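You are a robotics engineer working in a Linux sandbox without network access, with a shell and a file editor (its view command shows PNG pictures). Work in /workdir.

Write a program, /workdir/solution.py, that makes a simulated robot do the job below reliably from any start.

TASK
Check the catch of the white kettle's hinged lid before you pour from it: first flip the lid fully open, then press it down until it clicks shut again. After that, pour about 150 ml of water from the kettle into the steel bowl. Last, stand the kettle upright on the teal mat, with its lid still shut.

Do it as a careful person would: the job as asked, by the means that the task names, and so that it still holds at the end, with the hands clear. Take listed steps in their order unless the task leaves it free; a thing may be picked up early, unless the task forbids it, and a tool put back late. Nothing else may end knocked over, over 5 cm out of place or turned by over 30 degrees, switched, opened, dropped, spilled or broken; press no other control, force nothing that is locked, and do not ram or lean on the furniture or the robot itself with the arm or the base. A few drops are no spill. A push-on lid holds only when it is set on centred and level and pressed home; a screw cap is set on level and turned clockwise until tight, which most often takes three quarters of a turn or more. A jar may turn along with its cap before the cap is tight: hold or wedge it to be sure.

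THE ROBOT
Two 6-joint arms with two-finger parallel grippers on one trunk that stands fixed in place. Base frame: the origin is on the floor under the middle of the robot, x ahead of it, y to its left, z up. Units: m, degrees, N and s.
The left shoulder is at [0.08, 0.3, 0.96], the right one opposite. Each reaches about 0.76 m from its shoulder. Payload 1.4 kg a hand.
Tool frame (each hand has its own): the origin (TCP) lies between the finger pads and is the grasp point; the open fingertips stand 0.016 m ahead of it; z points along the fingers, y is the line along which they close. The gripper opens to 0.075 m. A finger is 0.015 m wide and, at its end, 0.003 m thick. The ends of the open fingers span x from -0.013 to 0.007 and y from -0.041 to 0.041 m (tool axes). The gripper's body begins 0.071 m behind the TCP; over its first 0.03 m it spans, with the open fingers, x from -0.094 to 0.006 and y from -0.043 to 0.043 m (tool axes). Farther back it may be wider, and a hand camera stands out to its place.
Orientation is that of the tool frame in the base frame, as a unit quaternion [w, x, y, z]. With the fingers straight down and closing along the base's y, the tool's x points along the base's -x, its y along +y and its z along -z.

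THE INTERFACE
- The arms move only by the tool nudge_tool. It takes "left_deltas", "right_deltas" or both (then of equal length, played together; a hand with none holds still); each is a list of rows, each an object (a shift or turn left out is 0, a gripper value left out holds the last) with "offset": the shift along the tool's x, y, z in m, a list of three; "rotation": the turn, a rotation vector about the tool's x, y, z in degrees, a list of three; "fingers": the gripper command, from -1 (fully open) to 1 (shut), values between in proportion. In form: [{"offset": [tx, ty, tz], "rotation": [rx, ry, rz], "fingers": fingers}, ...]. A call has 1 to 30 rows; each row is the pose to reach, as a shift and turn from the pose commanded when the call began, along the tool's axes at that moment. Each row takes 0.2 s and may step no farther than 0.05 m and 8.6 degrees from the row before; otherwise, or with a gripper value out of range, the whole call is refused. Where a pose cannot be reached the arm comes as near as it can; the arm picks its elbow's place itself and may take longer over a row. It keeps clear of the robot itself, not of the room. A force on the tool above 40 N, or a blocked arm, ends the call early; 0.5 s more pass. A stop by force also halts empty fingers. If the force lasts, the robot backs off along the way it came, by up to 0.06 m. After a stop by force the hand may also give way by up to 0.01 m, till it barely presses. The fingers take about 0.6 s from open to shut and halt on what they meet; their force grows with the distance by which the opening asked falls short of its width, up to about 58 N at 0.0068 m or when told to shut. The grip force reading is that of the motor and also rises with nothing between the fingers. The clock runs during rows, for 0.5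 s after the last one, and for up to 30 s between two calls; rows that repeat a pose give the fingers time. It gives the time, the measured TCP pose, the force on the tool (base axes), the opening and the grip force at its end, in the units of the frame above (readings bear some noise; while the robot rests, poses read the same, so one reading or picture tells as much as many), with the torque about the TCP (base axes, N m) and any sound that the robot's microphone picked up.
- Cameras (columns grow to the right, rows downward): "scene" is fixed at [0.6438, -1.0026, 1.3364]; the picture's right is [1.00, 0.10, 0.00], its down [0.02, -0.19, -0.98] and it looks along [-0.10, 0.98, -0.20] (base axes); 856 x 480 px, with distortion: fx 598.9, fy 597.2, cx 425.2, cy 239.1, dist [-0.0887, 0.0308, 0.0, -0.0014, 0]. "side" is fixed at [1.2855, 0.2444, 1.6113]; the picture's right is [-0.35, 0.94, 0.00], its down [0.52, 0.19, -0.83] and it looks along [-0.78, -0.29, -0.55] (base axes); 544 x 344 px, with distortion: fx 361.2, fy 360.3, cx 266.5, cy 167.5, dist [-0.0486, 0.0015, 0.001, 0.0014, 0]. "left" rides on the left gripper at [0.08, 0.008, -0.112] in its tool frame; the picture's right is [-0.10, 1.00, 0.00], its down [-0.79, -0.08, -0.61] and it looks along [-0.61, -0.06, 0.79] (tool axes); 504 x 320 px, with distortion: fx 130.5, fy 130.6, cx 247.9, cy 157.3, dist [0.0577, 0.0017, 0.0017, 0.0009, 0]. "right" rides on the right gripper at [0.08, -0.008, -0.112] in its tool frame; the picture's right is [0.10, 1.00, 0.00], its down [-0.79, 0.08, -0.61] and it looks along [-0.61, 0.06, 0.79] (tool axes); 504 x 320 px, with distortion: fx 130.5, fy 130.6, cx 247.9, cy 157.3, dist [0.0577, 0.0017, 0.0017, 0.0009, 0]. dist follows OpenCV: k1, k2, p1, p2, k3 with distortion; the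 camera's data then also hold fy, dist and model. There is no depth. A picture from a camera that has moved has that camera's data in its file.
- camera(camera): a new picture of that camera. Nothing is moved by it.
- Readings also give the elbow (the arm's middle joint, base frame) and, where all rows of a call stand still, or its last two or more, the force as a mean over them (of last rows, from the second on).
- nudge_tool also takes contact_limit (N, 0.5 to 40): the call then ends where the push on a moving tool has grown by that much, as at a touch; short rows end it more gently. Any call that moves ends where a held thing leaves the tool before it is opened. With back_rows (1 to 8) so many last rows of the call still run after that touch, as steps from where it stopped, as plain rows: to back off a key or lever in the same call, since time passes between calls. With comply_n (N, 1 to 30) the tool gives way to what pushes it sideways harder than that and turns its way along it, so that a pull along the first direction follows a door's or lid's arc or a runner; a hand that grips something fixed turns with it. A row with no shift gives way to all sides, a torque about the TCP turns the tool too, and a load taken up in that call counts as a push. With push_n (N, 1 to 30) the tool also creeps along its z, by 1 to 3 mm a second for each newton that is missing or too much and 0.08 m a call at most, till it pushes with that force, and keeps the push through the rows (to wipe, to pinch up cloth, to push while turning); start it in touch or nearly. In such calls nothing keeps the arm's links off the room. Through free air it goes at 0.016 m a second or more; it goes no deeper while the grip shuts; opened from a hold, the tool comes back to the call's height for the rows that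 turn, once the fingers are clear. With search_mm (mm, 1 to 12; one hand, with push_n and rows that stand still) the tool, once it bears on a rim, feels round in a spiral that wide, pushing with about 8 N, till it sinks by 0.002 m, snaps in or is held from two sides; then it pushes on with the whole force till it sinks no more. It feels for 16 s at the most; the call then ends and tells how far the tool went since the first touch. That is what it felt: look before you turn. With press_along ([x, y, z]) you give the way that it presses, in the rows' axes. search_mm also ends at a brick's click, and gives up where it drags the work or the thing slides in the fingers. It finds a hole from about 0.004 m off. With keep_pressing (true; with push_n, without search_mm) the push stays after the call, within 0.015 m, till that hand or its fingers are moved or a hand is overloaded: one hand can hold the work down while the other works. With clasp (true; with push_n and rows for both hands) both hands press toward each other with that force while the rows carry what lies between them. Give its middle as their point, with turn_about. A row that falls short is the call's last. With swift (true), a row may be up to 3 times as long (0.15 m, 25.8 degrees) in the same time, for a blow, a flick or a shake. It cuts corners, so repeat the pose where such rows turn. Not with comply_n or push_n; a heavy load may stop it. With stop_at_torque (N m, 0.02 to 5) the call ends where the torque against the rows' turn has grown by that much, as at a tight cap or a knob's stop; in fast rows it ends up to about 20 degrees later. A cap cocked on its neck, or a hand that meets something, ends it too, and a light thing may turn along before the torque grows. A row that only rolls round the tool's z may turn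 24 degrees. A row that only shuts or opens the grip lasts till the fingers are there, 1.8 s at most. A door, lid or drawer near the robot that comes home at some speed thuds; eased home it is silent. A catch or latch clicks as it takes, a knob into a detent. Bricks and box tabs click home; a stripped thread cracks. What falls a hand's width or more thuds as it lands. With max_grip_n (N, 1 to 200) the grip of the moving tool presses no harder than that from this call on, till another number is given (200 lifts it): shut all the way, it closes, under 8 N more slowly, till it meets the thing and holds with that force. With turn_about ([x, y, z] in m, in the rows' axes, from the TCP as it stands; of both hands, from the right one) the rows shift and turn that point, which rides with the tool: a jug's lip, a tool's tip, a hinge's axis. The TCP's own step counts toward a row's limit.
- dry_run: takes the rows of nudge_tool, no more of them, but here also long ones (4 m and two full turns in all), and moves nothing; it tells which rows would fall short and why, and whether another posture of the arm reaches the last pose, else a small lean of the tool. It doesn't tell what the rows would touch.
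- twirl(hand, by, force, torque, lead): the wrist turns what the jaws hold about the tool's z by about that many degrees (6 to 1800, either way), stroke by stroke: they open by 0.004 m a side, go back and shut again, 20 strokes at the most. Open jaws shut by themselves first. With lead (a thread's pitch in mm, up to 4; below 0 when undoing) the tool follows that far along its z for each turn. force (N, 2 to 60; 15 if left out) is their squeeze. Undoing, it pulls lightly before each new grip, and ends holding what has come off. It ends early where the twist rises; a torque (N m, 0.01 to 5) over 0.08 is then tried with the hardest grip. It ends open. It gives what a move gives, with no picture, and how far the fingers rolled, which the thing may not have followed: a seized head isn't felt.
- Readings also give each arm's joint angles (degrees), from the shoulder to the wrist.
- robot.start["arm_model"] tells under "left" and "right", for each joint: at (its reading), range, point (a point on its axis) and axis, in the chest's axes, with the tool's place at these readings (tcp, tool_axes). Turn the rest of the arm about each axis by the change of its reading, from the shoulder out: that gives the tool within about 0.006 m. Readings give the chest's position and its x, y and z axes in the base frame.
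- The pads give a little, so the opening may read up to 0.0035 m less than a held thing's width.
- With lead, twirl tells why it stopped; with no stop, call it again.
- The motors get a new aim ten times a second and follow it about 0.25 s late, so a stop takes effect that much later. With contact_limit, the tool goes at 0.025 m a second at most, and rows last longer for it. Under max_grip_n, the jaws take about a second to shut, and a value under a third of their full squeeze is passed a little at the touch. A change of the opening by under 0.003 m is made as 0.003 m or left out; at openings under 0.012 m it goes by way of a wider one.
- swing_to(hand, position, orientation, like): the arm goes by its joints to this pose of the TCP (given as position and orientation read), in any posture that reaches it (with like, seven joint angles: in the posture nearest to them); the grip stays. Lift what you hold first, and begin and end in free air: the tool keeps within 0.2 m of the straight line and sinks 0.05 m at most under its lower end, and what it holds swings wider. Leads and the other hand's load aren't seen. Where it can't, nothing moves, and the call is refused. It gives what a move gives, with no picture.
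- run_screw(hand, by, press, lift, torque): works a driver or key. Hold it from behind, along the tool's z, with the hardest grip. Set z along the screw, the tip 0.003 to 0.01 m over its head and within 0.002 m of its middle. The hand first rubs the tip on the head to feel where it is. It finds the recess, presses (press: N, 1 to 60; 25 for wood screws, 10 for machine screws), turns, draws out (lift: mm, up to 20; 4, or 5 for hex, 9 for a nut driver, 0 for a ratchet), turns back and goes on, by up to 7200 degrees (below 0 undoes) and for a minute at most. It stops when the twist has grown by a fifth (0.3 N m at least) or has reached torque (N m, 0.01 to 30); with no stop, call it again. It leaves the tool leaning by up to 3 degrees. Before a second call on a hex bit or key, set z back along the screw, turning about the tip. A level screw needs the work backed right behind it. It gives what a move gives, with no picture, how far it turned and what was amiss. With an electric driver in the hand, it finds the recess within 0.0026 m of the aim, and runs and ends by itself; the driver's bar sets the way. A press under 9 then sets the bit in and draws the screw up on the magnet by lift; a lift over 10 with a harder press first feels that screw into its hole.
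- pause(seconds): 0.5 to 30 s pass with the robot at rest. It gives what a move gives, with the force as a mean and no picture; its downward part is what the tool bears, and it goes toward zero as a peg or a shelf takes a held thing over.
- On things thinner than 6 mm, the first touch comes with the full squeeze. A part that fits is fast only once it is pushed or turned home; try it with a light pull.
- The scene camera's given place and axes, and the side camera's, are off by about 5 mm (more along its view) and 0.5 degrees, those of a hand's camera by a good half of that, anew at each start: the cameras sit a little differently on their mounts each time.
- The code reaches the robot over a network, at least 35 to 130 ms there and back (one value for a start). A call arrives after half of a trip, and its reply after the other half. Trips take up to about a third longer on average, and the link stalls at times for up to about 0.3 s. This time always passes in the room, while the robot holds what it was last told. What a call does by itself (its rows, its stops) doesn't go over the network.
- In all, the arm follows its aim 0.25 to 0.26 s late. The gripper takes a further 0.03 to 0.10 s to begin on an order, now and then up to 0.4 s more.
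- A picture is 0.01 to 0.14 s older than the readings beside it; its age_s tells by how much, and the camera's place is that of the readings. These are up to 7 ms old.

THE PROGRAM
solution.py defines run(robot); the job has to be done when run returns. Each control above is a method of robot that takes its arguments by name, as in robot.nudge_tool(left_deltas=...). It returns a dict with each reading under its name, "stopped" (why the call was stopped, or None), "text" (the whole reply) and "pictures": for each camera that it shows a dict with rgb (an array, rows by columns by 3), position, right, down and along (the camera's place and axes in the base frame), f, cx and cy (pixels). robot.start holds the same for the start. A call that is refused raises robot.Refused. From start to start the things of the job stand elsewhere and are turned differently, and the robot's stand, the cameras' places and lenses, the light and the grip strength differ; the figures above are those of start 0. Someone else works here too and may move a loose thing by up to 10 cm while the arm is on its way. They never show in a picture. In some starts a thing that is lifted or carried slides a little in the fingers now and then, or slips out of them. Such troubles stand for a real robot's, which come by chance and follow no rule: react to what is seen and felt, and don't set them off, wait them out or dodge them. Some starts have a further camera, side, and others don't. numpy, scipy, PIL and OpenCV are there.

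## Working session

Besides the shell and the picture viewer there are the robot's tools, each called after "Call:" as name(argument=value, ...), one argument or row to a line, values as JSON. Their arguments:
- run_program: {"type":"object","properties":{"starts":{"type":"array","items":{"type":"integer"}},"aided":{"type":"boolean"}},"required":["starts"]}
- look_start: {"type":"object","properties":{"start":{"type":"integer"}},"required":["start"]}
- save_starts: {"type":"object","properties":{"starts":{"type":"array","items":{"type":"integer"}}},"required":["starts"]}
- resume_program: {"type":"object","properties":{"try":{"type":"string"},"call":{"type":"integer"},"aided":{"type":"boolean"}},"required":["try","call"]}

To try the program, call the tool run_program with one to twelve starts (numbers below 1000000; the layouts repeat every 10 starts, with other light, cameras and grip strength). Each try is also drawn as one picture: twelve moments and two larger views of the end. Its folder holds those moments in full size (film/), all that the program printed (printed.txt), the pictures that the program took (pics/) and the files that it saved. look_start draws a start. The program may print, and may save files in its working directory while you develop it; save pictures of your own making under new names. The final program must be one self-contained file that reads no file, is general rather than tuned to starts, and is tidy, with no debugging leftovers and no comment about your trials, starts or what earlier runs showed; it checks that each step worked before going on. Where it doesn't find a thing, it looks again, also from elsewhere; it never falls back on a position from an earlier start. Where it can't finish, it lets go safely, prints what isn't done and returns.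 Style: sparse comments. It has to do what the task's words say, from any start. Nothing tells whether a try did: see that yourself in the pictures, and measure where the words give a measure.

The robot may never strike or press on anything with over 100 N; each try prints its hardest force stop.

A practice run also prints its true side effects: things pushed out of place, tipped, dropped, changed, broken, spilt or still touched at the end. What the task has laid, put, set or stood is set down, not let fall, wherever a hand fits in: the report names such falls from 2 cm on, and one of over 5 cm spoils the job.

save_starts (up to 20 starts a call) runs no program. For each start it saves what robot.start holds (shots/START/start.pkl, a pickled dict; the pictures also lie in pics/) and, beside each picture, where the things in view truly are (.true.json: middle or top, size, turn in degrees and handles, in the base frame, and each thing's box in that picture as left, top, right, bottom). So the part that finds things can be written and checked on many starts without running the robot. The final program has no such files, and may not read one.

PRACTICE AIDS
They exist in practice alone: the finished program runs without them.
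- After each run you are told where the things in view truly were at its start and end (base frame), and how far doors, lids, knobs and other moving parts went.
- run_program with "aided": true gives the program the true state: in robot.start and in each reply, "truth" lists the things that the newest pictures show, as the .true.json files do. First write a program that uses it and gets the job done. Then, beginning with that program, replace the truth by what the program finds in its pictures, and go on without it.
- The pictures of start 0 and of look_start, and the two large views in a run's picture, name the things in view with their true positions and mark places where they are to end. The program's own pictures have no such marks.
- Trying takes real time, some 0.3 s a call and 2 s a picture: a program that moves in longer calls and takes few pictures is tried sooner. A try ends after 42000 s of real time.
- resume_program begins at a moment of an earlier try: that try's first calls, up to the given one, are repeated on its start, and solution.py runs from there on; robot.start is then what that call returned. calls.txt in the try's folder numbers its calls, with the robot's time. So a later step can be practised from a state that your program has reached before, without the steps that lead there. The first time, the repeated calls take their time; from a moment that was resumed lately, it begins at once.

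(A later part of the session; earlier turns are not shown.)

```bash
cd /workdir; sed -n 420,600p src/d_job.py; cat src/x_log.py src/x_dry.py
```

```text
            way = blend(self.right.raised(self.kettle, HIGH), self.entry(azimuth), np.linspace(0.2, 1, 5))
            poses = np.concatenate([way, pouring(self.bowl, azimuth, np.array([SAFE_TILT, 85, 100]))])
            return self.right.chain.margin(poses @ self.held, -self.weight * Z, apply(inv(self.held), mass_centre(70))).min()

        return max(range(-110, -44, 5), key=margin)

    def bowl_has_moved(self):
        before = self.bowl
        self.find_bowl()
        moved = norm(self.bowl - before) > 0.02
        self.bowl = self.bowl if moved else before
        return moved

    def dose(self, azimuth, wanted):
        """Tilts the kettle little by little and weighs it by the wrist's sag, bobbing so that the friction cancels."""
        arm, held, already = self.holder, self.held, self.poured
        flow, count, clock = Flow(), 0, self.link.time

        def bob(tilt, weigh=True):
            nonlocal count, clock
            side, count = (-1) ** count, count + 1
            arm.goal, arm.point = arm.as_read(pouring(self.bowl, azimuth, tilt) @ held), apply(inv(held), mass_centre(tilt))
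            arm.hop(shift(arm.aim(arm.goal, arm.force, arm.point), 0.007 * side * Z))
            if count % 8 == 2:
                self.check_grip()
                if self.bowl_has_moved():
                    raise Trouble("the bowl has moved")
            if weigh:
                reached = np.degrees(np.arccos((arm.truly @ inv(held))[2, 2]))
                flow.add(arm.load(apply(inv(self.held), mass_centre(tilt))), reached, side, self.link.time - clock)
            self.poured, clock = already + flow.poured, self.link.time

        def weigh_at_rest(tilt):
            for step in np.arange(tilt - 9, SAFE_TILT, -9):
                bob(step, False)
            for n in range(8):
                bob(SAFE_TILT, n > 1)

        tilt = SAFE_TILT
        weigh_at_rest(tilt)
        for _ in range(3):
            for step in np.arange(tilt - 3, SAFE_TILT, -9)[::-1]:
                bob(step, False)
            for _ in range(70):
                tilt = min(tilt + np.clip((wanted + 35 - flow.freed) / 90, 0, 1.3), FULL_TILT)
                bob(tilt)
                if flow.poured > wanted - 6:
                    break
            weigh_at_rest(tilt)
            if flow.poured > wanted - 18 or tilt == FULL_TILT:
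                break
        self.weight = flow.load

    def pour(self):
        arm = self.right
        if self.poured > AMOUNT - 25:
            return
        if self.holder is None:
            if self.working_margin(self.kettle) < 2:
                self.face_handle()
                self.rest(self.left)
            self.take_handle(arm)
        self.lift()
        self.carry(arm.raised(self.kettle, HIGH))
        self.find_bowl()
        for _ in range(3):
            self.check_grip()
            azimuth = self.plan_pour()
            self.way_back = [self.entry(azimuth), arm.raised(self.kettle, HIGH)]
            self.carry(self.entry(azimuth), tilt=ENTRY_TILT)
            if not self.bowl_has_moved():
                break
        self.check_grip()
        self.carry(pouring(self.bowl, azimuth, SAFE_TILT), tilt=SAFE_TILT)
        self.dose(azimuth, AMOUNT - self.poured)
        self.come_back()
        if self.poured < AMOUNT - 35:
            raise Trouble(f"only about {self.poured:.0f} ml have run out")

    # -- putting it on the mat

    def plan_stand(self, arm):
        """The best pose on the mat for this arm, and its margin. Gives up a little of the centring for reach."""
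        inward = radial(heading(arm.chain.base - self.mat))
        spots = np.concatenate([standing(self.mat + d * inward, np.arange(130, 260, 5)) for d in (0, 0.01, 0.02, 0.03)])
        margins = self.handle_margin(arm, spots)
        offsets = norm(spots[:, :3, 3] - self.mat, axis=1)
        best = np.argmax(np.minimum(margins, 0.02 * margins) - 200 * offsets)
        return spots[best], margins[best] - 200 * offsets[best]

    def pass_to(self, arm):
        """Has the kettle lifted by this arm, by way of the table if the other one holds it or is nearer."""
        other = self.left if arm is self.right else self.right
        if self.holder is None and self.handle_margin(arm, self.kettle) < 1:
            self.take_handle(other)
            self.lift()
        if self.holder is other:
            self.put_aside([arm, other], np.arange(180, 226, 5))
            self.withdraw(other)
            self.rest(other)
            self.find_kettle(yaw=yaw_of(self.kettle))
        if self.holder is None:
            self.take_handle(arm)
            self.lift()

    def off_centre(self):
        views = self.fixed_views()
        self.find_kettle(views, yaw_of(self.kettle))
        self.find_mat(self.kettle, views)
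        return (self.mat - self.kettle[:3, 3]) * [1, 1, 0]

    def stand_on_mat(self):
        self.find_mat(self.carried if self.holder else self.kettle)
        arm = max((self.left, self.right), key=lambda arm: min(self.plan_stand(arm)[1], 4) + (arm is self.holder))
        self.pass_to(arm)
        correction = np.zeros(3)
        for tolerance in (0.016, 0.02, 0.025, 0.03):
            mat, (spot, _) = self.mat, self.plan_stand(arm)
            if self.handle_margin(arm, spot) < -6:
                raise Trouble("the mat is out of reach")
            self.bring_over(shift(spot, correction))
            self.find_mat(self.carried)
            if norm(self.mat - mat) > 0.02:
                continue
            self.set_down(shift(spot, correction))
            miss = self.off_centre() + (spot[:3, 3] - mat)
            if norm(miss) < tolerance:
                break
            correction = np.clip(correction + miss, -0.03, 0.03)
            self.lift()
        else:
            raise Trouble("the kettle doesn't come to the middle of the mat")
        self.withdraw(arm)
        self.rest(arm)
        if norm(self.off_centre()) > 0.05:
            raise Trouble("the kettle doesn't stand on the mat")


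def run(robot):
    job = Job(robot)
    steps = [("check the lid's catch", job.check_lid), ("pour the water", job.pour), ("stand the kettle on the mat", job.stand_on_mat)]
    try:
        job.start_over()
        while steps:
            job.persist(steps[0][1], 4)
            steps.pop(0)
    except Trouble as trouble:
        print(f"Not done: {', '.join(name for name, _ in steps)}. Reason: {trouble}.")
        with contextlib.suppress(Trouble):
            job.start_over()


# ======== dev only
import time, pickle, sys, traceback
np.set_printoptions(precision=4, suppress=True, linewidth=200)
T0 = time.time(); SHOTS = []; TRUTH = {}
def f(v, n=3): return np.array2string(np.asarray(v, float), precision=n, floatmode='fixed', suppress_small=True)
def tstr():
    s = ''
    if 'kettle lid' in TRUTH: s += f" lid {TRUTH['kettle lid']['now']} {TRUTH['kettle lid']['centre']}"
    if 'kettle' in TRUTH: k = TRUTH['kettle']; s += f" yaw {k['yaw']} tilt {k['tilt']} foot {k['foot_top_z'][0]}"
    return s
def say(link, *a): print(f"[{link.reply['time_s']:6.1f} {time.time()-T0:5.0f} #{getattr(link,'n',0)}]", *a, flush=True)
_call = Link.call
def call(self, name, **kw):
    r = _call(self, name, **kw); self.n = getattr(self, 'n', 0) + 1
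    ex = [l for l in r['text'].split('\n') if l and not l.startswith(('left_', 'right_', 'time_s', 'chest', 'left joints', 'right joints', 'stops so far'))]
    if ex: say(self, '>>', name, ex)
    return r
Link.call = call
def view(self, camera):
    r = self.robot.camera(camera=camera); self.n = getattr(self, 'n', 0) + 1
    TRUTH.clear(); TRUTH.update({t['name']: t for t in r.get('truth') or []}); self.last = dict(camera=camera, n=self.n, truth=r.get('truth'))
    return View(r['pictures'][camera])
Link.view = view
_near = find_near
def find_near(*a):
    r = _near(*a); BEST[0] = r[1]; return r
_fit = fit; BEST = [0]
def fit(*a, **k):
    r = _fit(*a, **k); BEST[0] = max(BEST[0], r[1]); return r
def wrapm(cls, name, after):
    old = getattr(cls, name)
    def new(self, *a, **k):
        BEST[0] = 0
        try: r = old(self, *a, **k)
        except Trouble as e:
            say(self.link, 'TROUBLE in', name, e, 'best', round(BEST[0], 2), tstr()); raise
        after(self, r, *a, **k); return r
    setattr(cls, name, new)
def keep(self, arm, K, prior, tag):
    SHOTS.append(dict(self.link.last, tool=arm.now, gap=arm.opening, K=K, prior=prior, tag=tag)); pickle.dump(SHOTS, open('shots.pkl', 'wb'))
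def a_sight(self, T, arm, K, *a, **k):
    keep(self, arm, T, K, 'sight'); rel = inv(T) @ arm.now
    say(self.link, '  sight', arm.side[0], round(BEST[0], 2), 'K', f(T[:3, 3]), 'yaw', round(yaw_of(T)), 'up', f(T[:2, 2], 2), 'tool', f(rel[:3, 3]), tstr())
wrapm(Job, 'sight', a_sight)
def a_grip(self, r):
    arm = self.holder; K = arm.now @ inv(self.held); keep(self, arm, K, K, 'grip'); K = self.carried
    say(self.link, '  grip', arm.side[0], round(BEST[0], 2), arm.opening, 'held', f(self.held[:3, 3]), f(self.held[:3, 2], 2), 'com', f(apply(inv(self.held), [0.008, 0, 0.08]), 4), 'K', f(K[:3, 3]), 'up', f(K[:3, 2], 2), 'W', round(self.weight, 2), tstr())
wrapm(Job, 'look_at_grip', a_grip)
wrapm(Job, 'find', lambda self, r, name, *a: say(self.link, 'find', name, f(r[0]), f([x[2] for x in r[1]], 2), tstr() if name == 'kettle' else [t['centre'] for n, t in TRUTH.items() if n.endswith(name)]))
wrapm(Job, 'find_kettle', lambda self, r, *a, **k: say(self.link, '   yaw', round(yaw_of(self.kettle))))
wrapm(Job, 'plan_stroke', lambda self, r, K: say(self.link, 'stroke', r[0], round(wrap(r[1])), round(r[2]), f(r[3]), 'margin', round(self.working_margin(K))))
wrapm(Job, 'check_grip', lambda *a: None)
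wrapm(Arm, 'calibrate', lambda self, *a: say(self.link, 'calibrated', f(self.error, 1)))
wrapm(Job, 'plan_pour', lambda self, r: say(self.link, 'pour az', r))
wrapm(Job, 'plan_stand', lambda self, r, arm: say(self.link, 'stand', arm.side, round(yaw_of(r[0])), round(r[1], 1)))
def peek(self, tag):
    self.link.view('scene'); L, R = self.left, self.right
    say(self.link, tag, 'gaps', L.opening, R.opening, 'errL', f((L.now - L.goal)[:3, 3] * 1000, 0), 'errR', f((R.now - R.goal)[:3, 3] * 1000, 0), 'F', f(L.force, 0), f(R.force, 0), tstr())
wrapm(Job, 'pull_catch', lambda self, r: peek(self, 'popped'))
wrapm(Job, 'swing_lid', lambda self, r, K, knob, to: peek(self, f'swung {to} est {r:.1f}'))
wrapm(Job, 'press_lid', lambda self, r, c: peek(self, f'pressed {r}'))
_over = Job.bring_over
def bring_over(self, K): _over(self, K); self.link.view('scene'); say(self.link, 'over', f(K[:3, 3]), 'carried', f(self.carried[:3, 3]), tstr())
Job.bring_over = bring_over
for _n in ('take_knob', 'take_handle', 'lift', 'set_down', 'withdraw', 'pass_to', 'bring_over', 'check_lid', 'start_over', 'put_aside', 'come_back', 'pour', 'stand_on_mat'):
    wrapm(Job, _n, lambda self, r, *a, _n=_n: say(self.link, '==', _n, 'gaps', self.left.opening, self.right.opening))
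_go = Arm.go
def go(self, *t, **k):
    _go(self, *t, **k)
    if k.get('force') is not None and len(t) == 1 and not k.get('step', 0) == 0.045:
        q = self.chain.inverse(self.now)
        say(self.link, '     go', self.side[0], 'F', round(self.force[2], 1), 'at', f(self.now[:3, 3], 4), 'err', f((self.now - self.goal)[:3, 3] * 1000, 0), 'lag', f(q - self.chain.inverse(self.command), 1), self.opening)
Arm.go = go
_run = run
def run(robot):
    import io
    real = sys.stdout; buf = open('log.txt', 'w', buffering=1); sys.stdout = buf
    try: _run(robot)
    finally:
        sys.stdout = real; buf.close()
        print(''.join(l[:110].rstrip() + '\n' for l in open('log.txt') if any(k in l for k in ('Trying', 'Not done', 'WEIGH', 'DOSE', 'DISC'))), end='')
ENTRY_TILT = SAFE_TILT = 45
def dose(self, azimuth, wanted):
    arm = self.holder; C = arm.command; r = []
    for i in range(8):
        arm.hop(shift(C, 0.007 * (-1) ** i * Z)); r.append(arm.load(arm.point))
    say(self.link, 'WEIGH', f(r, 2), round(np.mean(r[2:]), 2)); self.look_at_grip(); self.poured = 150
Job.dose = dose
```

```bash
cd /workdir; cat src/b_see.py
```

```text
# ---- seeing: known outlines are fitted to the edges in a picture

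class View:
    """A picture with its camera; T takes camera coordinates to the base frame."""

    def __init__(self, picture):
        self.rgb = np.asarray(picture["rgb"], np.float32)[..., :3]
        axes = np.array([picture["right"], picture["down"], picture["along"]], float).T
        self.T = pose(Rotation.from_matrix(axes).as_matrix(), picture["position"])
        self.focal = np.array([picture["f"], picture.get("fy", picture["f"])])
        self.centre = np.array([picture["cx"], picture["cy"]])
        self.distortion = picture.get("dist", [0] * 5)
        self.size = np.array(self.rgb.shape[1::-1])
        gray = cv2.GaussianBlur(self.rgb.mean(2), (0, 0), 0.6)
        self.gray = gray / np.float32(np.percentile(gray, 90))
        self.mask = np.zeros(gray.shape, np.uint8)

    def project(self, P):
        P = (P - self.T[:3, 3]) @ self.T[:3, :3]
        x, y = np.moveaxis(P[..., :2] / np.maximum(P[..., 2:], 1e-3), -1, 0)
        k1, k2, p1, p2, k3 = self.distortion
        r2 = np.minimum(x * x + y * y, 9 if k1 > 0 else 2.5)
        k = 1 + r2 * (k1 + r2 * (k2 + r2 * k3))
        bent = [x * k + 2 * p1 * x * y + p2 * (r2 + 2 * x * x), y * k + p1 * (r2 + 2 * y * y) + 2 * p2 * x * y]
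        return np.stack(bent, -1) * self.focal + self.centre

    def shows(self, P):
        uv = self.project(P)
        ahead = (P - self.T[:3, 3]) @ self.T[:3, 2] > 0.02
        return ahead & np.all((uv > 3) & (uv < self.size - 4), -1) & (sample(self.mask, uv) == 0)

    def hide(self, P):
        hull = cv2.convexHull(self.project(P).round().astype(np.int32))
        cv2.fillConvexPoly(self.mask, hull, 255)
        cv2.polylines(self.mask, [hull], True, 255, 8)

    def hide_gripper(self, tool, opening):
        blocks = [[(x, y, z) for x in (-0.094, 0.006) for y in (-0.045, 0.045) for z in (-0.097, -0.069)],
                  [0.03 * e + (-0.044, 0, z) for e in radial(np.arange(0, 360, 20)) for z in (-0.09, -0.14)]]
        finger = np.array([(0.003, 0, 0.017), (-0.011, 0, 0.017), (0.003, 0.004, 0.017), (-0.011, 0.004, 0.017),
                           (0.008, 0, -0.07), (0.008, 0.028, -0.065), (-0.09, 0, -0.06), (-0.09, 0.025, -0.06)])
        blocks += [(finger + opening / 2 * Y) * [1, s, 1] for s in (1, -1)]
        for block in blocks:
            self.hide(apply(tool, block))


def sample(image, uv):
    flat = np.asarray(uv, np.float32).reshape(-1, 2)
    grid = np.concatenate([flat, np.zeros((1024 - len(flat) % 1024, 2), np.float32)]).reshape(-1, 1024, 2)
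    values = cv2.remap(image, grid, None, cv2.INTER_LINEAR, borderMode=cv2.BORDER_REPLICATE)
    return values.reshape((-1,) + image.shape[2:])[:len(flat)].reshape(uv.shape[:-1] + image.shape[2:])


def edges(points, across, polarity):
    """Outline samples as rows: point, direction across the edge, and 1 if brighter that way, -1 if darker, else 0."""
    return np.column_stack([points, unit(np.broadcast_to(across, points.shape)), np.full(len(points), polarity)])


def ring(radius, height, eye, polarity, toward, angles):
    """A level circle; toward is the way across it, as a radial and an upward part."""
    e = radial(angles)
    points = e * radius + height * Z
    across = np.cross(np.cross(Z, e), eye - points)
    return edges(points, across * np.sign(np.sum(across * (toward[0] * e + toward[1] * Z), 1, keepdims=True) + 1e-12), polarity)


def limb(r, z, eye, polarity, centre=np.zeros(3)):
    """The silhouette of a body of revolution with this profile."""
    eye = eye - centre
    nr, nz = unit(np.column_stack([np.gradient(z), -np.gradient(r)])).T
    cos = (nr * r + nz * (z - eye[2])) / (nr * norm(eye[:2]) + 1e-9)
    r, z, nr, nz, cos = (v[np.abs(cos) < 1, None] for v in (r, z, nr, nz, cos))
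    sides = [radial(heading(eye) + s * np.degrees(np.arccos(cos[:, 0]))) for s in (1, -1)]
    return np.concatenate([edges(e * r + z * Z + centre, e * nr + nz * Z, polarity) for e in sides])


def tube(line, radius, eye):
    along, sight = unit(np.gradient(line, axis=0)), eye - line
    toward = sight - along * np.sum(sight * along, 1, keepdims=True)
    distance = norm(toward, axis=1, keepdims=True)
    sideways, k = unit(np.cross(along, sight)), np.minimum(radius / distance, 0.9)
    keep = distance[:, 0] > 1.5 * radius
    normals = [s * np.sqrt(1 - k * k) * sideways + k * toward / distance for s in (1, -1)]
    return np.concatenate([edges((line + radius * n)[keep], n[keep], 1) for n in normals])


def handle_line():
    corners = np.array([(0.063, 0, 0.177), (0.1194, 0, 0.1824), (0.1288, 0, 0.0489), (0.076, 0, 0.034)])
    t = np.linspace(0, 1, 6)[:, None]
    upper, lower = [(1 - t) ** 2 * c * unit(a - b) + t * t * c * unit(d - b) + b
                    for a, b, d, c in [(*corners[:3], 0.034), (*corners[1:], 0.028)]]
    return np.concatenate([np.linspace(corners[0], upper[0], 12)[:-1], upper, np.linspace(upper[-1], lower[0], 14)[1:-1],
                           lower, np.linspace(lower[-1], corners[3], 5)[1:-1]])


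HANDLE = handle_line()
SHELL = np.array([r * e + z * Z for e in radial(np.arange(0, 360, 30)) for r, z in ((0.08, 0), (0.07, 0.1), (0.06, 0.2))])


def wall(z):
    return np.polyval(np.polyfit([0.02, 0.1, 0.18], [0.0776, 0.0703, 0.0606], 2), z)


def unhidden(E, eye, handle):
    P = E[:, :3]
    sight = unit(eye - P)
    Q = P[:, None] + sight[:, None] * np.arange(0.006, 0.2, 0.006)[:, None]
    r, z = norm(Q[..., :2], axis=-1), Q[..., 2]
    hidden = np.any((z > 0.001) & (z < 0.209 - 0.012 * (r / 0.058) ** 2) & (r < wall(np.clip(z, 0.02, 0.18)) - 0.0015), 1)
    if handle:
        v = HANDLE - P[:, None]
        t = np.sum(v * sight[:, None], 2)
        hidden |= np.any((t > 0.012) & (np.sum(v * v, 2) - t * t < 0.0102 ** 2), 1)
    return E[~hidden]


def round_parts(eye, step, gap):
    """The kettle's wall, foot and lid, leaving out this many degrees to both sides of the spout."""
    angles = np.arange(0, 360, step)
    top = angles[(np.abs(angles - 180) >= gap) & (np.abs(wrap(angles)) >= gap / 2)]
    z, dome, e = np.arange(0.025, 0.166, step * 0.0016), np.linspace(1, 0.1, 30), radial(top)
    sight = eye - (0.0579 * e + 0.2 * Z)
    far = (np.sum(sight * e, 1) < 0) & (np.sum(sight * (0.42 * e + Z), 1) > 0)
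    return [limb(wall(z), z, eye, 0), ring(0.0792, 0, eye, 1, (1, -1), angles), ring(0.0776, 0.0134, eye, 1, (0, 1), angles),
            ring(0.0583, 0.193, eye, -1, (0, 1), top), ring(0.0579, 0.2, eye, 1, (1, 1), top)[far],
            limb(0.0579 * dome, 0.2104 - 0.0104 * dome ** 2, eye, 1)]


def round_outline(eye):
    return unhidden(np.concatenate(round_parts(eye, 9, 0)), eye, False)


def kettle_outline(eye):
    head, z = np.radians(np.linspace(-80, 85, 12)), np.linspace(0.04, 0.143, 10)
    parts = round_parts(eye, 5, 40) + [tube(HANDLE[:14], 0.0114, eye), tube(HANDLE[14:], 0.0108, eye)]
    parts.append(limb(0.0117 * np.cos(head) ** 0.6, KNOB[2] + 0.0049 * np.sin(head), eye, 1, KNOB * X))
    for e, s in ((radial(-113.1), -1), (radial(-92.5), 1)):  # the sides of the gauge
        if unit(eye - 0.07 * e - 0.1 * Z) @ e > 0.35:
            parts.append(edges(np.outer(wall(z) + 0.0005, e) + np.outer(z, Z), s * np.cross(Z, e), 1))
    return unhidden(np.concatenate(parts), eye, True)


def bowl_outline(eye):
    angles, z = np.arange(0, 360, 5), np.linspace(0.002, 0.11, 24)
    r = np.interp(z, [0, 0.012, 0.03, 0.042, 0.055, 0.07, 0.085, 0.1, 0.112],
                  [0.0563, 0.0696, 0.0882, 0.0986, 0.1065, 0.1128, 0.1172, 0.1195, 0.1207])
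    facing = radial(angles) @ radial(heading(eye))
    return np.concatenate([ring(BOWL_RADIUS, 0.1235, eye, 0, (1, 0), angles), limb(r, z, eye, 0),
                           ring(0.1229, 0.12, eye, 0, (1, 0), angles[facing < 0.3]), ring(0.0563, 0, eye, 0, (1, 0), angles[facing > 0.6])])


def mat_outline(eye):
    return np.concatenate([edges(n * MAT_HALF + np.outer(np.linspace(-0.075, 0.075, 16), np.cross(Z, n))
                                 + Z * MAT_HEIGHT * (eye @ n < MAT_HALF), n, -1) for n in radial(np.arange(4) * 90)])


def match(view, T, outline, reach):
    """Looks across each sample in view for an edge. Gives the points, the normals in the picture,
    the edges' offsets and the offsets to be tolerated (pixels), and the edges' strengths."""
    E = outline(apply(inv(T), view.T[:3, 3]))
    E = E[view.shows(apply(T, E[:, :3]))]
    P = apply(T, E[:, :3])
    uv = view.project(P)
    per_metre = (view.project(P + 1e-4 * E[:, 3:6] @ T[:3, :3].T) - uv) / 1e-4 + 1e-9
    n = unit(per_metre)
    slack = np.hypot(0.65, 0.0005 * norm(per_metre, axis=1))
    steps = np.arange(-reach - 1.5, reach + 1.51, 0.5)
    grid = uv[:, None, None] + steps[:, None, None] * n[:, None, None] + np.array([[-1], [0], [1]]) * (n[:, ::-1] * [1, -1])[:, None, None]
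    line = sample(view.gray, grid).mean(2)
    g = line[:, 4:] - line[:, :-4]
    g = np.where(E[:, 6:] == 0, np.abs(g), g * E[:, 6:])
    left, g, right, steps = g[:, :-2], g[:, 1:-1], g[:, 2:], steps[3:-3]
    peak = (g >= right) & (g > left)
    best = np.arange(len(P)), np.argmax(np.where(peak, np.minimum(g, 0.2) * np.exp(-0.7 * (steps / reach) ** 2), -1), 1)
    offset = steps[best[1]] + 0.25 * np.clip((left - right) / (left - 2 * g + right - 1e-9), -1, 1)[best]
    return P, n, offset, slack, (np.clip((g - 0.015) / 0.07, 0, 1) * peak)[best]


def fit(view, outline, prior, spread, reaches, pivot=(0, 0, 0.1)):
    """Refines a pose, whose spread is given in its own axes (m, degrees). Gives it with the share of the outline found."""
    spread = np.array(spread) * np.r_[1, 1, 1, np.radians([1, 1, 1])]

    def at(x):
        return prior @ pose(p=pivot) @ pose(Rotation.from_rotvec(x[3:]).as_matrix(), x[:3]) @ inv(pose(p=pivot))

    x = np.zeros(6)
    for reach in reaches:
        P, n, offset, slack, strength = match(view, at(x), outline, reach)
        if len(P) < 20:
            return at(x), 0
        own, uv = apply(inv(at(x)), P), view.project(P)
        J = np.stack([np.sum((view.project(apply(at(x + d), own)) - uv) * n, 1) / 1e-5 for d in np.eye(6) * 1e-5], 1)
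        step = np.zeros(6)
        for scale in np.array([0.8, 0.5, 0.3, 0.3]) * reach:
            weight = 0.15 * strength / slack ** 2 / (1 + ((offset - J @ step) / np.maximum(scale, slack)) ** 2) ** 2
            step = np.linalg.solve((J.T * weight) @ J + np.diag(spread ** -2), (J.T * weight) @ offset - x / spread ** 2)
        x = x + step
    return at(x), np.mean(strength * np.exp(-0.5 * ((offset - J @ step) / slack) ** 2))


def best_of(fits):
    return max(fits, key=lambda f: f[1])


def yaw_scores(view, T, yaws):
    """How well the kettle's outline agrees with the picture when it is turned about the axis of T."""
    scores = []
    for yaw in yaws:
        _, _, offset, slack, strength = match(view, T @ standing((0, 0, 0), yaw - yaw_of(T)), kettle_outline, 4)
        scores.append(np.sum(strength * np.exp(-0.1 * (offset / slack) ** 2) - 0.35))
    return np.array(scores)


PLACES = np.array([(x, y, TABLE) for x in np.arange(0.3, 0.95, 0.008) for y in np.arange(-0.6, 0.6, 0.008)])
CORNERS = np.array([(0, 0, 0)] + [(x, y, z) for x in (-1, 1) for y in (-1, 1) for z in (-1, 1)])
FIXED_SPREAD = [0.02, 0.02, 0.012, 0.5, 0.5, 8]
HAND_SPREAD = [0.015, 0.015, 0.015, 3, 3, 4]


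def find_near(view, K):
    """Finds the kettle in a hand camera's picture, searching ever farther round where it is expected."""
    T, score = fit(view, kettle_outline, K, HAND_SPREAD, (6, 4, 3, 3, 3))
    for size, reaches in ((0.011, (12, 8, 6, 4, 3, 3)), (0.024, (24, 16, 12, 8, 6, 4, 3, 3))):
        if score < 0.66:
            T, score = best_of([(T, score)] + [fit(view, kettle_outline, K @ pose(p=size * d), HAND_SPREAD, reaches) for d in CORNERS])
    fits = [fit(view, kettle_outline, T @ standing((0, 0, 0), a), HAND_SPREAD, (8, 5, 3, 3)) for a in range(-18, 19, 6)]
    return max(fits, key=lambda f: yaw_scores(view, f[0], [yaw_of(f[0])])[0] - 0.4 * abs(wrap(yaw_of(f[0]) - yaw_of(T))))


def find_round(view, outline, last=None):
    """Searches the table for an upright body of revolution, unless it still stands about where it was last."""
    if last is not None:
        T, score = fit(view, outline, pose(p=last), FIXED_SPREAD, (12, 8, 6, 4, 3, 2))
        if score > 0.5:
            return T, score
    eye = view.T[:3, 3] - PLACES
    E = outline(np.array([np.median(norm(eye[:, :2], axis=1)), 0, eye[0, 2]]))
    T = standing(PLACES, heading(eye))
    P = apply(T, E[:, :3])
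    uv = view.project(P)
    n = unit(view.project(apply(T, E[:, :3] + 1e-4 * E[:, 3:6])) - uv + 1e-12)
    soft = np.log(cv2.GaussianBlur(view.gray, (0, 0), 1.8) + 0.15)
    slope = sample(np.dstack([cv2.Sobel(soft, -1, 1, 0), cv2.Sobel(soft, -1, 0, 1)]) / 8, uv)
    across, along = np.sum(slope * n, -1), np.abs(np.sum(slope * n[..., ::-1] * [1, -1], -1))
    evidence = np.where(E[:, 6] == 0, (np.abs(across) - 0.7 * along) / 0.03, (across * E[:, 6] - 0.7 * along) / 0.08)
    score = np.mean(np.clip(evidence, -0.3, 1) * view.shows(P), 1)
    fits = []
    for _ in range(4):
        place = PLACES[np.argmax(score)]
        score[norm(PLACES - place, axis=1) < 0.04] = -1
        fits.append(fit(view, outline, pose(p=place), FIXED_SPREAD, (6, 4, 3, 2, 2)))
    return best_of(fits)


def find_mat(view, kettle):
    r, g, b = [c / np.median(c) for c in cv2.GaussianBlur(view.rgb, (0, 0), 0.7).transpose(2, 0, 1)]
    view = copy.deepcopy(view)
    view.gray = np.clip(((g + b) / 2 - r - np.abs(g - b)) / (g + b + 0.1), 0, 0.3).astype(np.float32) * 1.5
    view.hide(apply(kettle, SHELL))
    teal = ((sample(view.gray, view.project(PLACES)) > 0.2) & view.shows(PLACES)).reshape(-1, 150).astype(np.float32)
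    if teal.sum() < 12:
        return np.eye(4), 0
    near = PLACES[(teal.ravel() > 0) & (norm(PLACES - PLACES[np.argmax(cv2.blur(teal, (23, 23)))], axis=1) < 0.2)]
    starts = [standing(np.r_[centre, TABLE], yaw) for yaw in range(0, 90, 15)
              for centre in (near[:, :2].mean(0), cv2.minEnclosingCircle(near[:, :2].astype(np.float32))[0])]
    return best_of([fit(view, mat_outline, T, [0.03, 0.03, 0.002, 0.3, 0.3, 15], (12, 8, 6, 4, 3, 2), (0, 0, 0)) for T in starts])
```

```bash
cd /workdir; ls runs | tail -15; cut -c1-230 runs/027_start119/log.txt | sed -n 1,200p
```

```text
026_start107
026_start108
026_start109
027_start100
027_start101
027_start110
027_start111
027_start113
027_start114
027_start115
027_start116
027_start117
027_start118
027_start119
027_start132
[   0.0     0 #0] == withdraw gaps 0.0749 0.0749
[   2.4     3 #1] == withdraw gaps 0.0749 0.0749
[   4.8    12 #4] find bowl [ 0.644 -0.169  0.900] [0.71 0.60] [[0.647, -0.166, 0.962]]
[   4.8    13 #4] find kettle [0.497 0.166 0.900] [0.56 0.61]  lid -0.0 [0.5, 0.165, 1.099] yaw -150.0 tilt 0 foot 0.9
[   4.8    14 #4]    yaw -150
[   4.8    14 #4] == start_over gaps 0.0749 0.0749
[  12.0    21 #6]   sight l 0.82 K [0.503 0.151 0.915] yaw -150 up [-0.04  0.06] tool [ 0.035 -0.042  0.268]  lid -0.0 [0.5, 0.165, 1.099] yaw -150.0 tilt 0 foot 0.9
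[  12.0    23 #8] find kettle [0.497 0.166 0.900] [0.57 0.62]  lid -0.0 [0.5, 0.165, 1.099] yaw -150.0 tilt 0 foot 0.9
[  12.0    23 #8]    yaw -150
[  12.0    23 #8] stroke 40 -32 -50 [-0.020  0.000  0.000] margin -29
[  13.9    26 #10]   sight l 0.91 K [0.500 0.150 0.911] yaw -152 up [-0.01  0.06] tool [-0.002 -0.009  0.269]  lid -0.0 [0.5, 0.165, 1.099] yaw -150.0 tilt 0 foot 0.9
[  14.9    28 #12]   sight l 0.92 K [0.500 0.152 0.911] yaw -151 up [-0.01  0.06] tool [-0.002 -0.002  0.261]  lid -0.0 [0.5, 0.165, 1.099] yaw -150.0 tilt 0 foot 0.9
[  19.1    35 #18]   sight l 0.81 K [0.502 0.154 0.912] yaw -152 up [-0.02  0.06] tool [-0.005 -0.003  0.238]  lid -0.0 [0.5, 0.165, 1.099] yaw -150.0 tilt 0 foot 0.9
[  20.3    38 #20]   sight l 0.84 K [0.501 0.155 0.912] yaw -152 up [-0.01  0.06] tool [-0.006 -0.003  0.224]  lid -0.0 [0.5, 0.165, 1.099] yaw -150.0 tilt 0 foot 0.9
[  21.7    41 #22]   sight l 0.82 K [0.500 0.156 0.912] yaw -152 up [-0.01  0.05] tool [-0.006 -0.003  0.224]  lid -0.0 [0.5, 0.165, 1.099] yaw -150.0 tilt 0 foot 0.9
[  21.7    41 #22] == take_knob gaps 0.0226 0.0749
[  26.2    52 #24]      go l F 0.0 at [0.4827 0.1705 1.1356] err [-0. -0.  0.] lag [ 0.1  0.3 -0.5  0.5  0.1  0.0] 0.0226
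[  28.4    55 #26] == withdraw gaps 0.0485 0.0749
[  30.2    58 #28]   sight l 0.85 K [0.476 0.151 0.914] yaw 167 up [-0.01  0.04] tool [ 0.052 -0.010  0.270]  lid -0.0 [0.476, 0.164, 1.099] yaw 168.0 tilt 0 foot 0.9
[  30.2    61 #30] find kettle [0.473 0.163 0.900] [0.56 0.67]  lid -0.0 [0.476, 0.164, 1.099] yaw 168.0 tilt 0 foot 0.9
[  30.2    61 #30]    yaw 167
[  36.3    70 #33]   sight r 0.75 K [0.469 0.196 0.938] yaw 167 up [-0.03 -0.09] tool [0.131 0.093 0.170]  lid -0.0 [0.476, 0.164, 1.099] yaw 168.0 tilt 0 foot 0.9
[  39.0    74 #36]   sight r 0.75 K [0.465 0.189 0.938] yaw 167 up [-0.03 -0.08] tool [0.123 0.059 0.105]  lid -0.0 [0.476, 0.164, 1.099] yaw 168.0 tilt 0 foot 0.9
[  40.9    77 #39]   sight r 0.77 K [0.467 0.190 0.937] yaw 167 up [-0.04 -0.10] tool [0.127 0.031 0.096]  lid -0.0 [0.476, 0.164, 1.099] yaw 168.0 tilt 0 foot 0.9
[  43.1    83 #42]   sight r 0.65 K [0.464 0.196 0.933] yaw 164 up [-0.04 -0.11] tool [ 0.121 -0.002  0.096]  lid -0.0 [0.474, 0.168, 1.099] yaw 163.0 tilt 0 foot 0.9
[  48.0    93 #48]   grip r 0.71 0.0211 held [ 0.125 -0.014  0.091] [ 0.01 -0.96 -0.27] com [ 0.0054 -0.1178 -0.0117] K [0.464 0.201 0.933] up [-0.05 -0.13  0.99] W 11  lid -0.0 [0.472, 0.172, 1.099] yaw 159.0 tilt 0 foot 0.9
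[  48.0    93 #48] calibrated [-1.4 -0.1  1.4  5.5  2.0 -0.8]
[  48.0    93 #48] == take_handle gaps 0.0485 0.0211
[  48.0    94 #49]   sight l 0.87 K [0.471 0.157 0.912] yaw 160 up [-0.00  0.05] tool [0.020 0.010 0.277]  lid -0.0 [0.472, 0.172, 1.099] yaw 159.0 tilt 0 foot 0.9
[  49.5    99 #51]   sight l 0.87 K [0.475 0.160 0.911] yaw 160 up [-0.02  0.05] tool [-0.006  0.004  0.267]  lid -0.0 [0.472, 0.172, 1.099] yaw 159.0 tilt 0 foot 0.9
[  51.4   103 #54]   sight l 0.88 K [0.476 0.160 0.912] yaw 160 up [-0.03  0.05] tool [-0.005  0.001  0.259]  lid -0.0 [0.472, 0.172, 1.099] yaw 159.0 tilt 0 foot 0.9
[  52.4   106 #56]   sight l 0.77 K [0.474 0.162 0.912] yaw 158 up [-0.02  0.05] tool [-0.006  0.001  0.239]  lid -0.0 [0.472, 0.172, 1.099] yaw 159.0 tilt 0 foot 0.9
[  53.4   110 #58]   sight l 0.76 K [0.478 0.161 0.912] yaw 159 up [-0.04  0.06] tool [-0.006  0.000  0.225]  lid -0.0 [0.472, 0.172, 1.099] yaw 159.0 tilt 0 foot 0.9
[  54.9   116 #60]   sight l 0.76 K [0.477 0.161 0.912] yaw 159 up [-0.04  0.05] tool [-0.006  0.001  0.226]  lid 0.0 [0.472, 0.172, 1.099] yaw 159.0 tilt 0 foot 0.9
[  54.9   116 #60] == take_knob gaps 0.0226 0.0211
[  55.9   118 #61]      go r F 0.0 at [0.3418 0.2349 1.0232] err [-1.  2. -1.] lag [-0.3 -0.7 -0.3  0.1  0.1  0.0] 0.0211
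[  56.7   120 #62]      go l F -4.0 at [0.4748 0.1698 1.1387] err [-1. -0.  2.] lag [0.1 1.5 1.1 3.4 0.2 0.1] 0.0226
[  57.5   122 #63]      go r F 2.0 at [0.3406 0.2351 1.0222] err [-2.  2. -2.] lag [-0.2 -1.5 -0.8 -2.7  0.2 -1.2] 0.0211
[  58.3   124 #64]      go l F -6.0 at [0.4747 0.1690 1.1392] err [-1. -1.  3.] lag [0.3 2.0 1.7 4.9 0.4 0.1] 0.0226
[  59.1   126 #65]      go r F 4.0 at [0.3398 0.2354 1.0211] err [-3.  2. -3.] lag [-0.1 -2.3 -1.4 -5.4  0.4 -2.5] 0.0211
[  59.9   129 #66]      go l F -8.0 at [0.4752 0.1697 1.1394] err [-0. -1.  3.] lag [0.2 2.7 2.0 6.7 0.5 0.1] 0.0226
[  60.7   131 #67]      go r F 6.0 at [0.3395 0.2352 1.0202] err [-4.  2. -4.] lag [-0.2 -3.1 -2.0 -8.0  0.4 -3.6] 0.0211
[  61.5   134 #68]      go l F -10.0 at [0.4748 0.1696 1.1405] err [-1. -1.  4.] lag [ 0.1  3.2  2.5  8.4  0.5 -0.0] 0.0226
[  62.3   136 #69]      go r F 8.0 at [0.3384 0.2355 1.0189] err [-5.  2. -5.] lag [ -0.1  -3.9  -2.5 -10.8   0.5  -4.8] 0.0211
[  63.1   137 #70]      go l F -12.0 at [0.4749 0.1694 1.1410] err [-0. -1.  5.] lag [ 0.2  3.8  3.0 10.0  0.6 -0.0] 0.0226
[  63.9   139 #71]      go r F 10.0 at [0.3382 0.2350 1.0168] err [-5.  2. -7.] lag [ -0.2  -4.6  -3.2 -13.1   0.6  -6.0] 0.0211
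[  64.7   141 #72]      go l F -14.0 at [0.4750 0.1694 1.1424] err [-0. -1.  6.] lag [ 0.2  4.4  3.2 11.8  0.7 -0.1] 0.0226
[  65.5   144 #73]      go r F 12.0 at [0.3418 0.2332 1.0160] err [-1. -0. -8.] lag [ -0.6  -5.4  -3.8 -16.0   0.8  -7.0] 0.0211
[  66.3   145 #74]      go l F -16.0 at [0.4641 0.1705 1.1703] err [-11.   0.  34.] lag [ 0.3  1.9  2.7 13.8  0.6 -0.0] 0.0226
[  67.5   149 #75]      go l F 0.0 at [0.4630 0.1715 1.1676] err [-1.  1. -3.] lag [-0.1  0.2 -0.0  0.6 -0.2 -0.1] 0.0226
[  70.8   158 #80] popped gaps 0.0226 0.0211 errL [-1.  1. -3.] errR [ 4. -1. -1.] F [0. 0. 0.] [0. 0. 0.]  lid 26.3 [0.472, 0.17, 1.124] yaw 158.0 tilt 0 foot 0.9
[  74.5   168 #83] swung 95 est 84.4 gaps 0.0233 0.0211 errL [ 6. -4. 12.] errR [ 3. -0. -2.] F [0. 0. 0.] [0. 0. 0.]  lid 82.0 [0.428, 0.188, 1.157] yaw 159.0 tilt 1 foot 0.899
[  77.3   173 #84] >> nudge_tool ['stopped in row 9 (left hand): the held thing left the tool; the commanded pose is now the measured one']
[  77.3   173 #84] TROUBLE in swing_lid the left arm was stopped (stopped in row 9 (left hand): the held thing left the tool; the commanded pose is now the measured one) best 0  lid 82.0 [0.428, 0.188, 1.157] yaw 159.0 tilt 1 foot
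[  77.3   173 #84] TROUBLE in check_lid the left arm was stopped (stopped in row 9 (left hand): the held thing left the tool; the commanded pose is now the measured one) best 0  lid 82.0 [0.428, 0.188, 1.157] yaw 159.0 tilt 1 foot
Trying again: the left arm was stopped (stopped in row 9 (left hand): the held thing left the tool; the commanded pose is now the measured one).
[  78.1   175 #85]      go l F 0.0 at [0.4640 0.1734 1.1600] err [ 0.  0. -0.] lag [-0.1  0.0  0.0  0.0 -0.1 -0.2] 0.0
[  80.5   180 #87] == withdraw gaps 0.0492 0.0211
[  83.7   188 #89]      go r F 0.0 at [0.3515 0.2302 1.0242] err [ 3. -2.  1.] lag [-0.3 -0.1  0.1 -0.1  0.1  0.0] 0.0211
[  87.1   191 #91] == withdraw gaps 0.0492 0.0492
[  91.7   200 #94] find bowl [ 0.644 -0.169  0.900] [0.71 0.59] [[0.647, -0.166, 0.962]]
[  91.7   200 #94] find kettle [0.477 0.164 0.900] [0.56 0.64]  lid 2.9 [0.477, 0.168, 1.102] yaw 158.0 tilt 0 foot 0.9
[  91.7   200 #94]    yaw 160
[  91.7   200 #94] == start_over gaps 0.0492 0.0492
[  94.6   204 #96]   sight l 0.83 K [0.482 0.150 0.917] yaw 157 up [-0.05  0.06] tool [0.050 0.000 0.266]  lid 2.9 [0.477, 0.168, 1.102] yaw 158.0 tilt 0 foot 0.9
[  94.6   207 #98] find kettle [0.477 0.164 0.900] [0.55 0.64]  lid 2.9 [0.477, 0.168, 1.102] yaw 158.0 tilt 0 foot 0.9
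[  94.6   207 #98]    yaw 157
[ 100.7   215 #101]   sight r 0.69 K [0.469 0.199 0.940] yaw 161 up [-0.03 -0.08] tool [0.124 0.086 0.172]  lid 2.9 [0.477, 0.168, 1.102] yaw 158.0 tilt 0 foot 0.9
[ 103.2   218 #104]   sight r 0.78 K [0.468 0.191 0.937] yaw 160 up [-0.02 -0.09] tool [0.125 0.061 0.110]  lid 2.9 [0.477, 0.168, 1.102] yaw 158.0 tilt 0 foot 0.9
[ 105.3   221 #107]   sight r 0.72 K [0.467 0.193 0.936] yaw 156 up [-0.04 -0.10] tool [0.120 0.040 0.097]  lid 2.9 [0.477, 0.168, 1.102] yaw 158.0 tilt 0 foot 0.9
[ 107.3   226 #110]   sight r 0.69 K [0.464 0.199 0.932] yaw 152 up [-0.03 -0.12] tool [ 0.122 -0.004  0.096]  lid 2.9 [0.474, 0.173, 1.102] yaw 152.0 tilt 0 foot 0.9
[ 110.3   232 #114]   grip r 0.57 0.0209 held [ 0.126 -0.014  0.093] [ 0.01 -0.96 -0.28] com [ 0.0087 -0.1192 -0.0109] K [0.471 0.164 0.900] up [-0.01 -0.03  1.00] W 11  lid 2.9 [0.474, 0.176, 1.102] yaw 148.0 tilt 0 foot 0.9
[ 110.3   232 #114] calibrated [-1.5 -0.1  1.4  5.8  1.1 -1.7]
[ 110.3   232 #114] == take_handle gaps 0.0492 0.0209
[ 110.3   233 #115]   sight l 0.76 K [0.480 0.162 0.916] yaw 153 up [-0.05  0.05] tool [0.018 0.009 0.274]  lid 2.9 [0.474, 0.176, 1.102] yaw 148.0 tilt 0 foot 0.9
[ 111.6   237 #117]   sight l 0.87 K [0.483 0.162 0.916] yaw 154 up [-0.06  0.06] tool [-0.007  0.002  0.267]  lid 2.9 [0.474, 0.176, 1.102] yaw 148.0 tilt 0 foot 0.9
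[ 113.4   243 #120]   sight l 0.77 K [0.484 0.162 0.916] yaw 156 up [-0.06  0.06] tool [-0.006  0.001  0.258]  lid 2.9 [0.474, 0.176, 1.102] yaw 148.0 tilt 0 foot 0.9
[ 114.5   246 #122]   sight l 0.81 K [0.481 0.162 0.916] yaw 148 up [-0.05  0.06] tool [-0.004 -0.001  0.236]  lid 2.9 [0.474, 0.176, 1.102] yaw 148.0 tilt 0 foot 0.9
[ 117.5   253 #126]   sight l 0.76 K [0.484 0.163 0.916] yaw 148 up [-0.06  0.07] tool [-0.007  0.002  0.225]  lid 2.9 [0.474, 0.176, 1.102] yaw 148.0 tilt 0 foot 0.9
[ 118.9   258 #128]   sight l 0.76 K [0.484 0.162 0.915] yaw 148 up [-0.06  0.07] tool [-0.006  0.003  0.225]  lid 2.9 [0.474, 0.176, 1.102] yaw 148.0 tilt 0 foot 0.9
[ 118.9   258 #128] == take_knob gaps 0.0228 0.0209
[ 119.9   260 #129]      go r F 0.0 at [0.3564 0.2604 1.0269] err [0. 2. 0.] lag [-0.7 -1.2 -0.1 -0.4  1.3  0.3] 0.0209
[ 120.7   262 #130]      go l F -4.0 at [0.4746 0.1724 1.1414] err [ 1. -1.  1.] lag [0.2 1.0 1.0 3.4 0.7 0.1] 0.0228
[ 121.5   264 #131]      go r F 2.0 at [0.3560 0.2602 1.0264] err [ 0.  2. -0.] lag [-0.7 -2.1 -0.6 -2.7  1.5 -1.1] 0.0209
[ 122.5   265 #132]      go l F -6.0 at [0.4734 0.1740 1.1466] err [-1.  1.  6.] lag [-0.0  1.0  1.3  5.1  0.8  0.1] 0.0228
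[ 123.3   267 #133]      go r F 4.0 at [0.3547 0.2608 1.0246] err [-1.  2. -2.] lag [-0.6 -2.8 -1.2 -5.1  1.7 -2.5] 0.0209
[ 124.1   269 #134]      go l F -8.0 at [0.4713 0.1741 1.1514] err [-3.  1. 11.] lag [-0.1  1.1  1.6  7.0  0.8 -0.0] 0.0228
[ 124.9   271 #135]      go r F 6.0 at [0.3532 0.2619 1.0233] err [-3.  3. -3.] lag [-0.5 -3.5 -1.8 -7.4  1.5 -3.8] 0.0209
[ 125.7   272 #136]      go l F -10.0 at [0.4700 0.1740 1.1547] err [-4.  1. 14.] lag [0.0 1.4 1.9 8.8 1.2 0.0] 0.0228
[ 126.5   275 #137]      go r F 8.0 at [0.3525 0.2621 1.0223] err [-3.  4. -4.] lag [-0.5 -4.3 -2.4 -9.8  1.7 -4.9] 0.0209
[ 127.3   277 #138]      go l F -12.0 at [0.4684 0.1750 1.1592] err [-6.  2. 19.] lag [-0.1  1.6  2.0 10.7  1.4 -0.0] 0.0228
[ 128.2   279 #139]      go r F 10.0 at [0.3524 0.2623 1.0205] err [-4.  4. -6.] lag [ -0.5  -5.0  -3.1 -11.9   1.8  -6.1] 0.0209
[ 129.0   281 #140]      go l F -14.0 at [0.4658 0.1760 1.1643] err [-8.  3. 24.] lag [-0.2  1.5  2.4 12.6  1.6 -0.0] 0.0228
[ 129.8   283 #141]      go r F 12.0 at [0.3516 0.2623 1.0188] err [-4.  4. -8.] lag [ -0.5  -5.8  -3.7 -14.1   1.9  -7.4] 0.0209
[ 130.6   285 #142]      go l F -16.0 at [0.4651 0.1766 1.1662] err [-9.  3. 26.] lag [-0.3  2.0  2.7 14.5  1.7 -0.1] 0.0228
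[ 131.4   287 #143]      go r F 14.0 at [0.3510 0.2628 1.0180] err [-5.  4. -8.] lag [ -0.4  -6.5  -4.3 -16.5   2.3  -8.5] 0.0209
[ 132.2   289 #144]      go l F -18.0 at [0.4639 0.1769 1.1697] err [-10.   4.  29.] lag [-0.3  2.1  3.3 15.9  2.1  0.0] 0.0228
[ 133.0   291 #145]      go r F 16.0 at [0.3507 0.2633 1.0173] err [-5.  5. -9.] lag [ -0.4  -7.2  -5.0 -18.7   2.4  -9.8] 0.0211
[ 133.8   293 #146]      go l F -20.0 at [0.4645 0.1763 1.1754] err [-10.   3.  35.] lag [-0.4  2.5  3.4 17.2  1.9 -0.1] 0.0228
[ 134.6   297 #147]      go r F 18.0 at [0.3555 0.2605 1.0133] err [ -0.   2. -13.] lag [ -0.9  -7.8  -5.5 -21.1   2.8 -11.1] 0.0211
[ 135.4   299 #148]      go l F -22.0 at [0.4643 0.1764 1.1768] err [-10.   3.  36.] lag [-0.4  3.0  3.8 18.8  2.2 -0.2] 0.0226
[ 136.2   301 #149]      go r F 20.0 at [0.3550 0.2608 1.0125] err [ -1.   2. -14.] lag [ -0.9  -8.6  -6.0 -23.5   3.0 -12.3] 0.0211
[ 137.0   303 #150]      go l F -24.0 at [0.4632 0.1770 1.1804] err [-11.   4.  40.] lag [-0.5  3.2  4.2 20.4  2.4 -0.2] 0.0226
[ 137.8   305 #151]      go r F 22.0 at [0.3547 0.2611 1.0082] err [ -1.   3. -18.] lag [ -0.9  -9.1  -6.6 -25.8   3.1 -13.3] 0.0211
[ 138.6   307 #152]      go l F -26.0 at [0.4621 0.1773 1.1834] err [-12.   4.  43.] lag [-0.5  3.5  4.6 22.2  2.6 -0.2] 0.0226
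[ 139.4   308 #153]      go r F 24.0 at [0.3545 0.2617 1.0068] err [ -1.   3. -20.] lag [ -0.9  -9.7  -7.4 -28.1   3.2 -14.2] 0.0211
[ 140.2   310 #154]      go l F -28.0 at [0.4618 0.1777 1.1859] err [-12.   5.  45.] lag [-0.6  3.8  5.2 23.6  3.0 -0.2] 0.0226
[ 141.3   314 #155] >> swing_to ['stopped (right hand): the arm was blocked; the commanded pose is now the measured one']
[ 141.3   314 #155] TROUBLE in pull_catch the right arm was stopped (stopped (right hand): the arm was blocked; the commanded pose is now the measured one) best 0  lid 2.9 [0.474, 0.176, 1.102] yaw 148.0 tilt 0 foot 0.9
[ 141.3   314 #155] TROUBLE in check_lid the right arm was stopped (stopped (right hand): the arm was blocked; the commanded pose is now the measured one) best 0  lid 2.9 [0.474, 0.176, 1.102] yaw 148.0 tilt 0 foot 0.9
Trying again: the right arm was stopped (stopped (right hand): the arm was blocked; the commanded pose is now the measured one).
[ 143.4   318 #156] >> nudge_tool ['stopped in row 5 (left hand): the arm was blocked; the commanded pose is now the measured one']
[ 143.4   318 #156] TROUBLE in withdraw the left arm was stopped (stopped in row 5 (left hand): the arm was blocked; the commanded pose is now the measured one) best 0  lid 2.9 [0.474, 0.176, 1.102] yaw 148.0 tilt 0 foot 0.9
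[ 143.4   318 #156] TROUBLE in start_over the left arm was stopped (stopped in row 5 (left hand): the arm was blocked; the commanded pose is now the measured one) best 0  lid 2.9 [0.474, 0.176, 1.102] yaw 148.0 tilt 0 foot 0.9
Not done: check the lid's catch, pour the water, stand the kettle on the mat. Reason: the left arm was stopped (stopped in row 5 (left hand): the arm was blocked; the commanded pose is now the measured one).
[ 144.2   320 #157]      go l F 0.0 at [0.4574 0.1871 1.1492] err [-0.  0.  0.] lag [-0.0 -0.0  0.0  0.0 -0.1 -0.1] 0.0226
[ 146.4   326 #159] == withdraw gaps 0.0485 0.0209
[ 149.6   334 #161]      go r F 0.0 at [0.3396 0.2727 1.0270] err [-6.  4. -0.] lag [ 0.4  0.2 -0.7  1.0 -0.9 -1.0] 0.0209
[ 153.0   340 #163] == withdraw gaps 0.0485 0.0487
[ 157.6   349 #166] find bowl [ 0.644 -0.169  0.900] [0.72 0.60] [[0.647, -0.166, 0.962]]
[ 157.6   349 #166] find kettle [0.462 0.185 0.900] [0.63 0.57]  lid 2.9 [0.461, 0.19, 1.102] yaw 148.0 tilt 0 foot 0.9
[ 157.6   349 #166]    yaw 150
[ 157.6   349 #166] == start_over gaps 0.0485 0.0487
```

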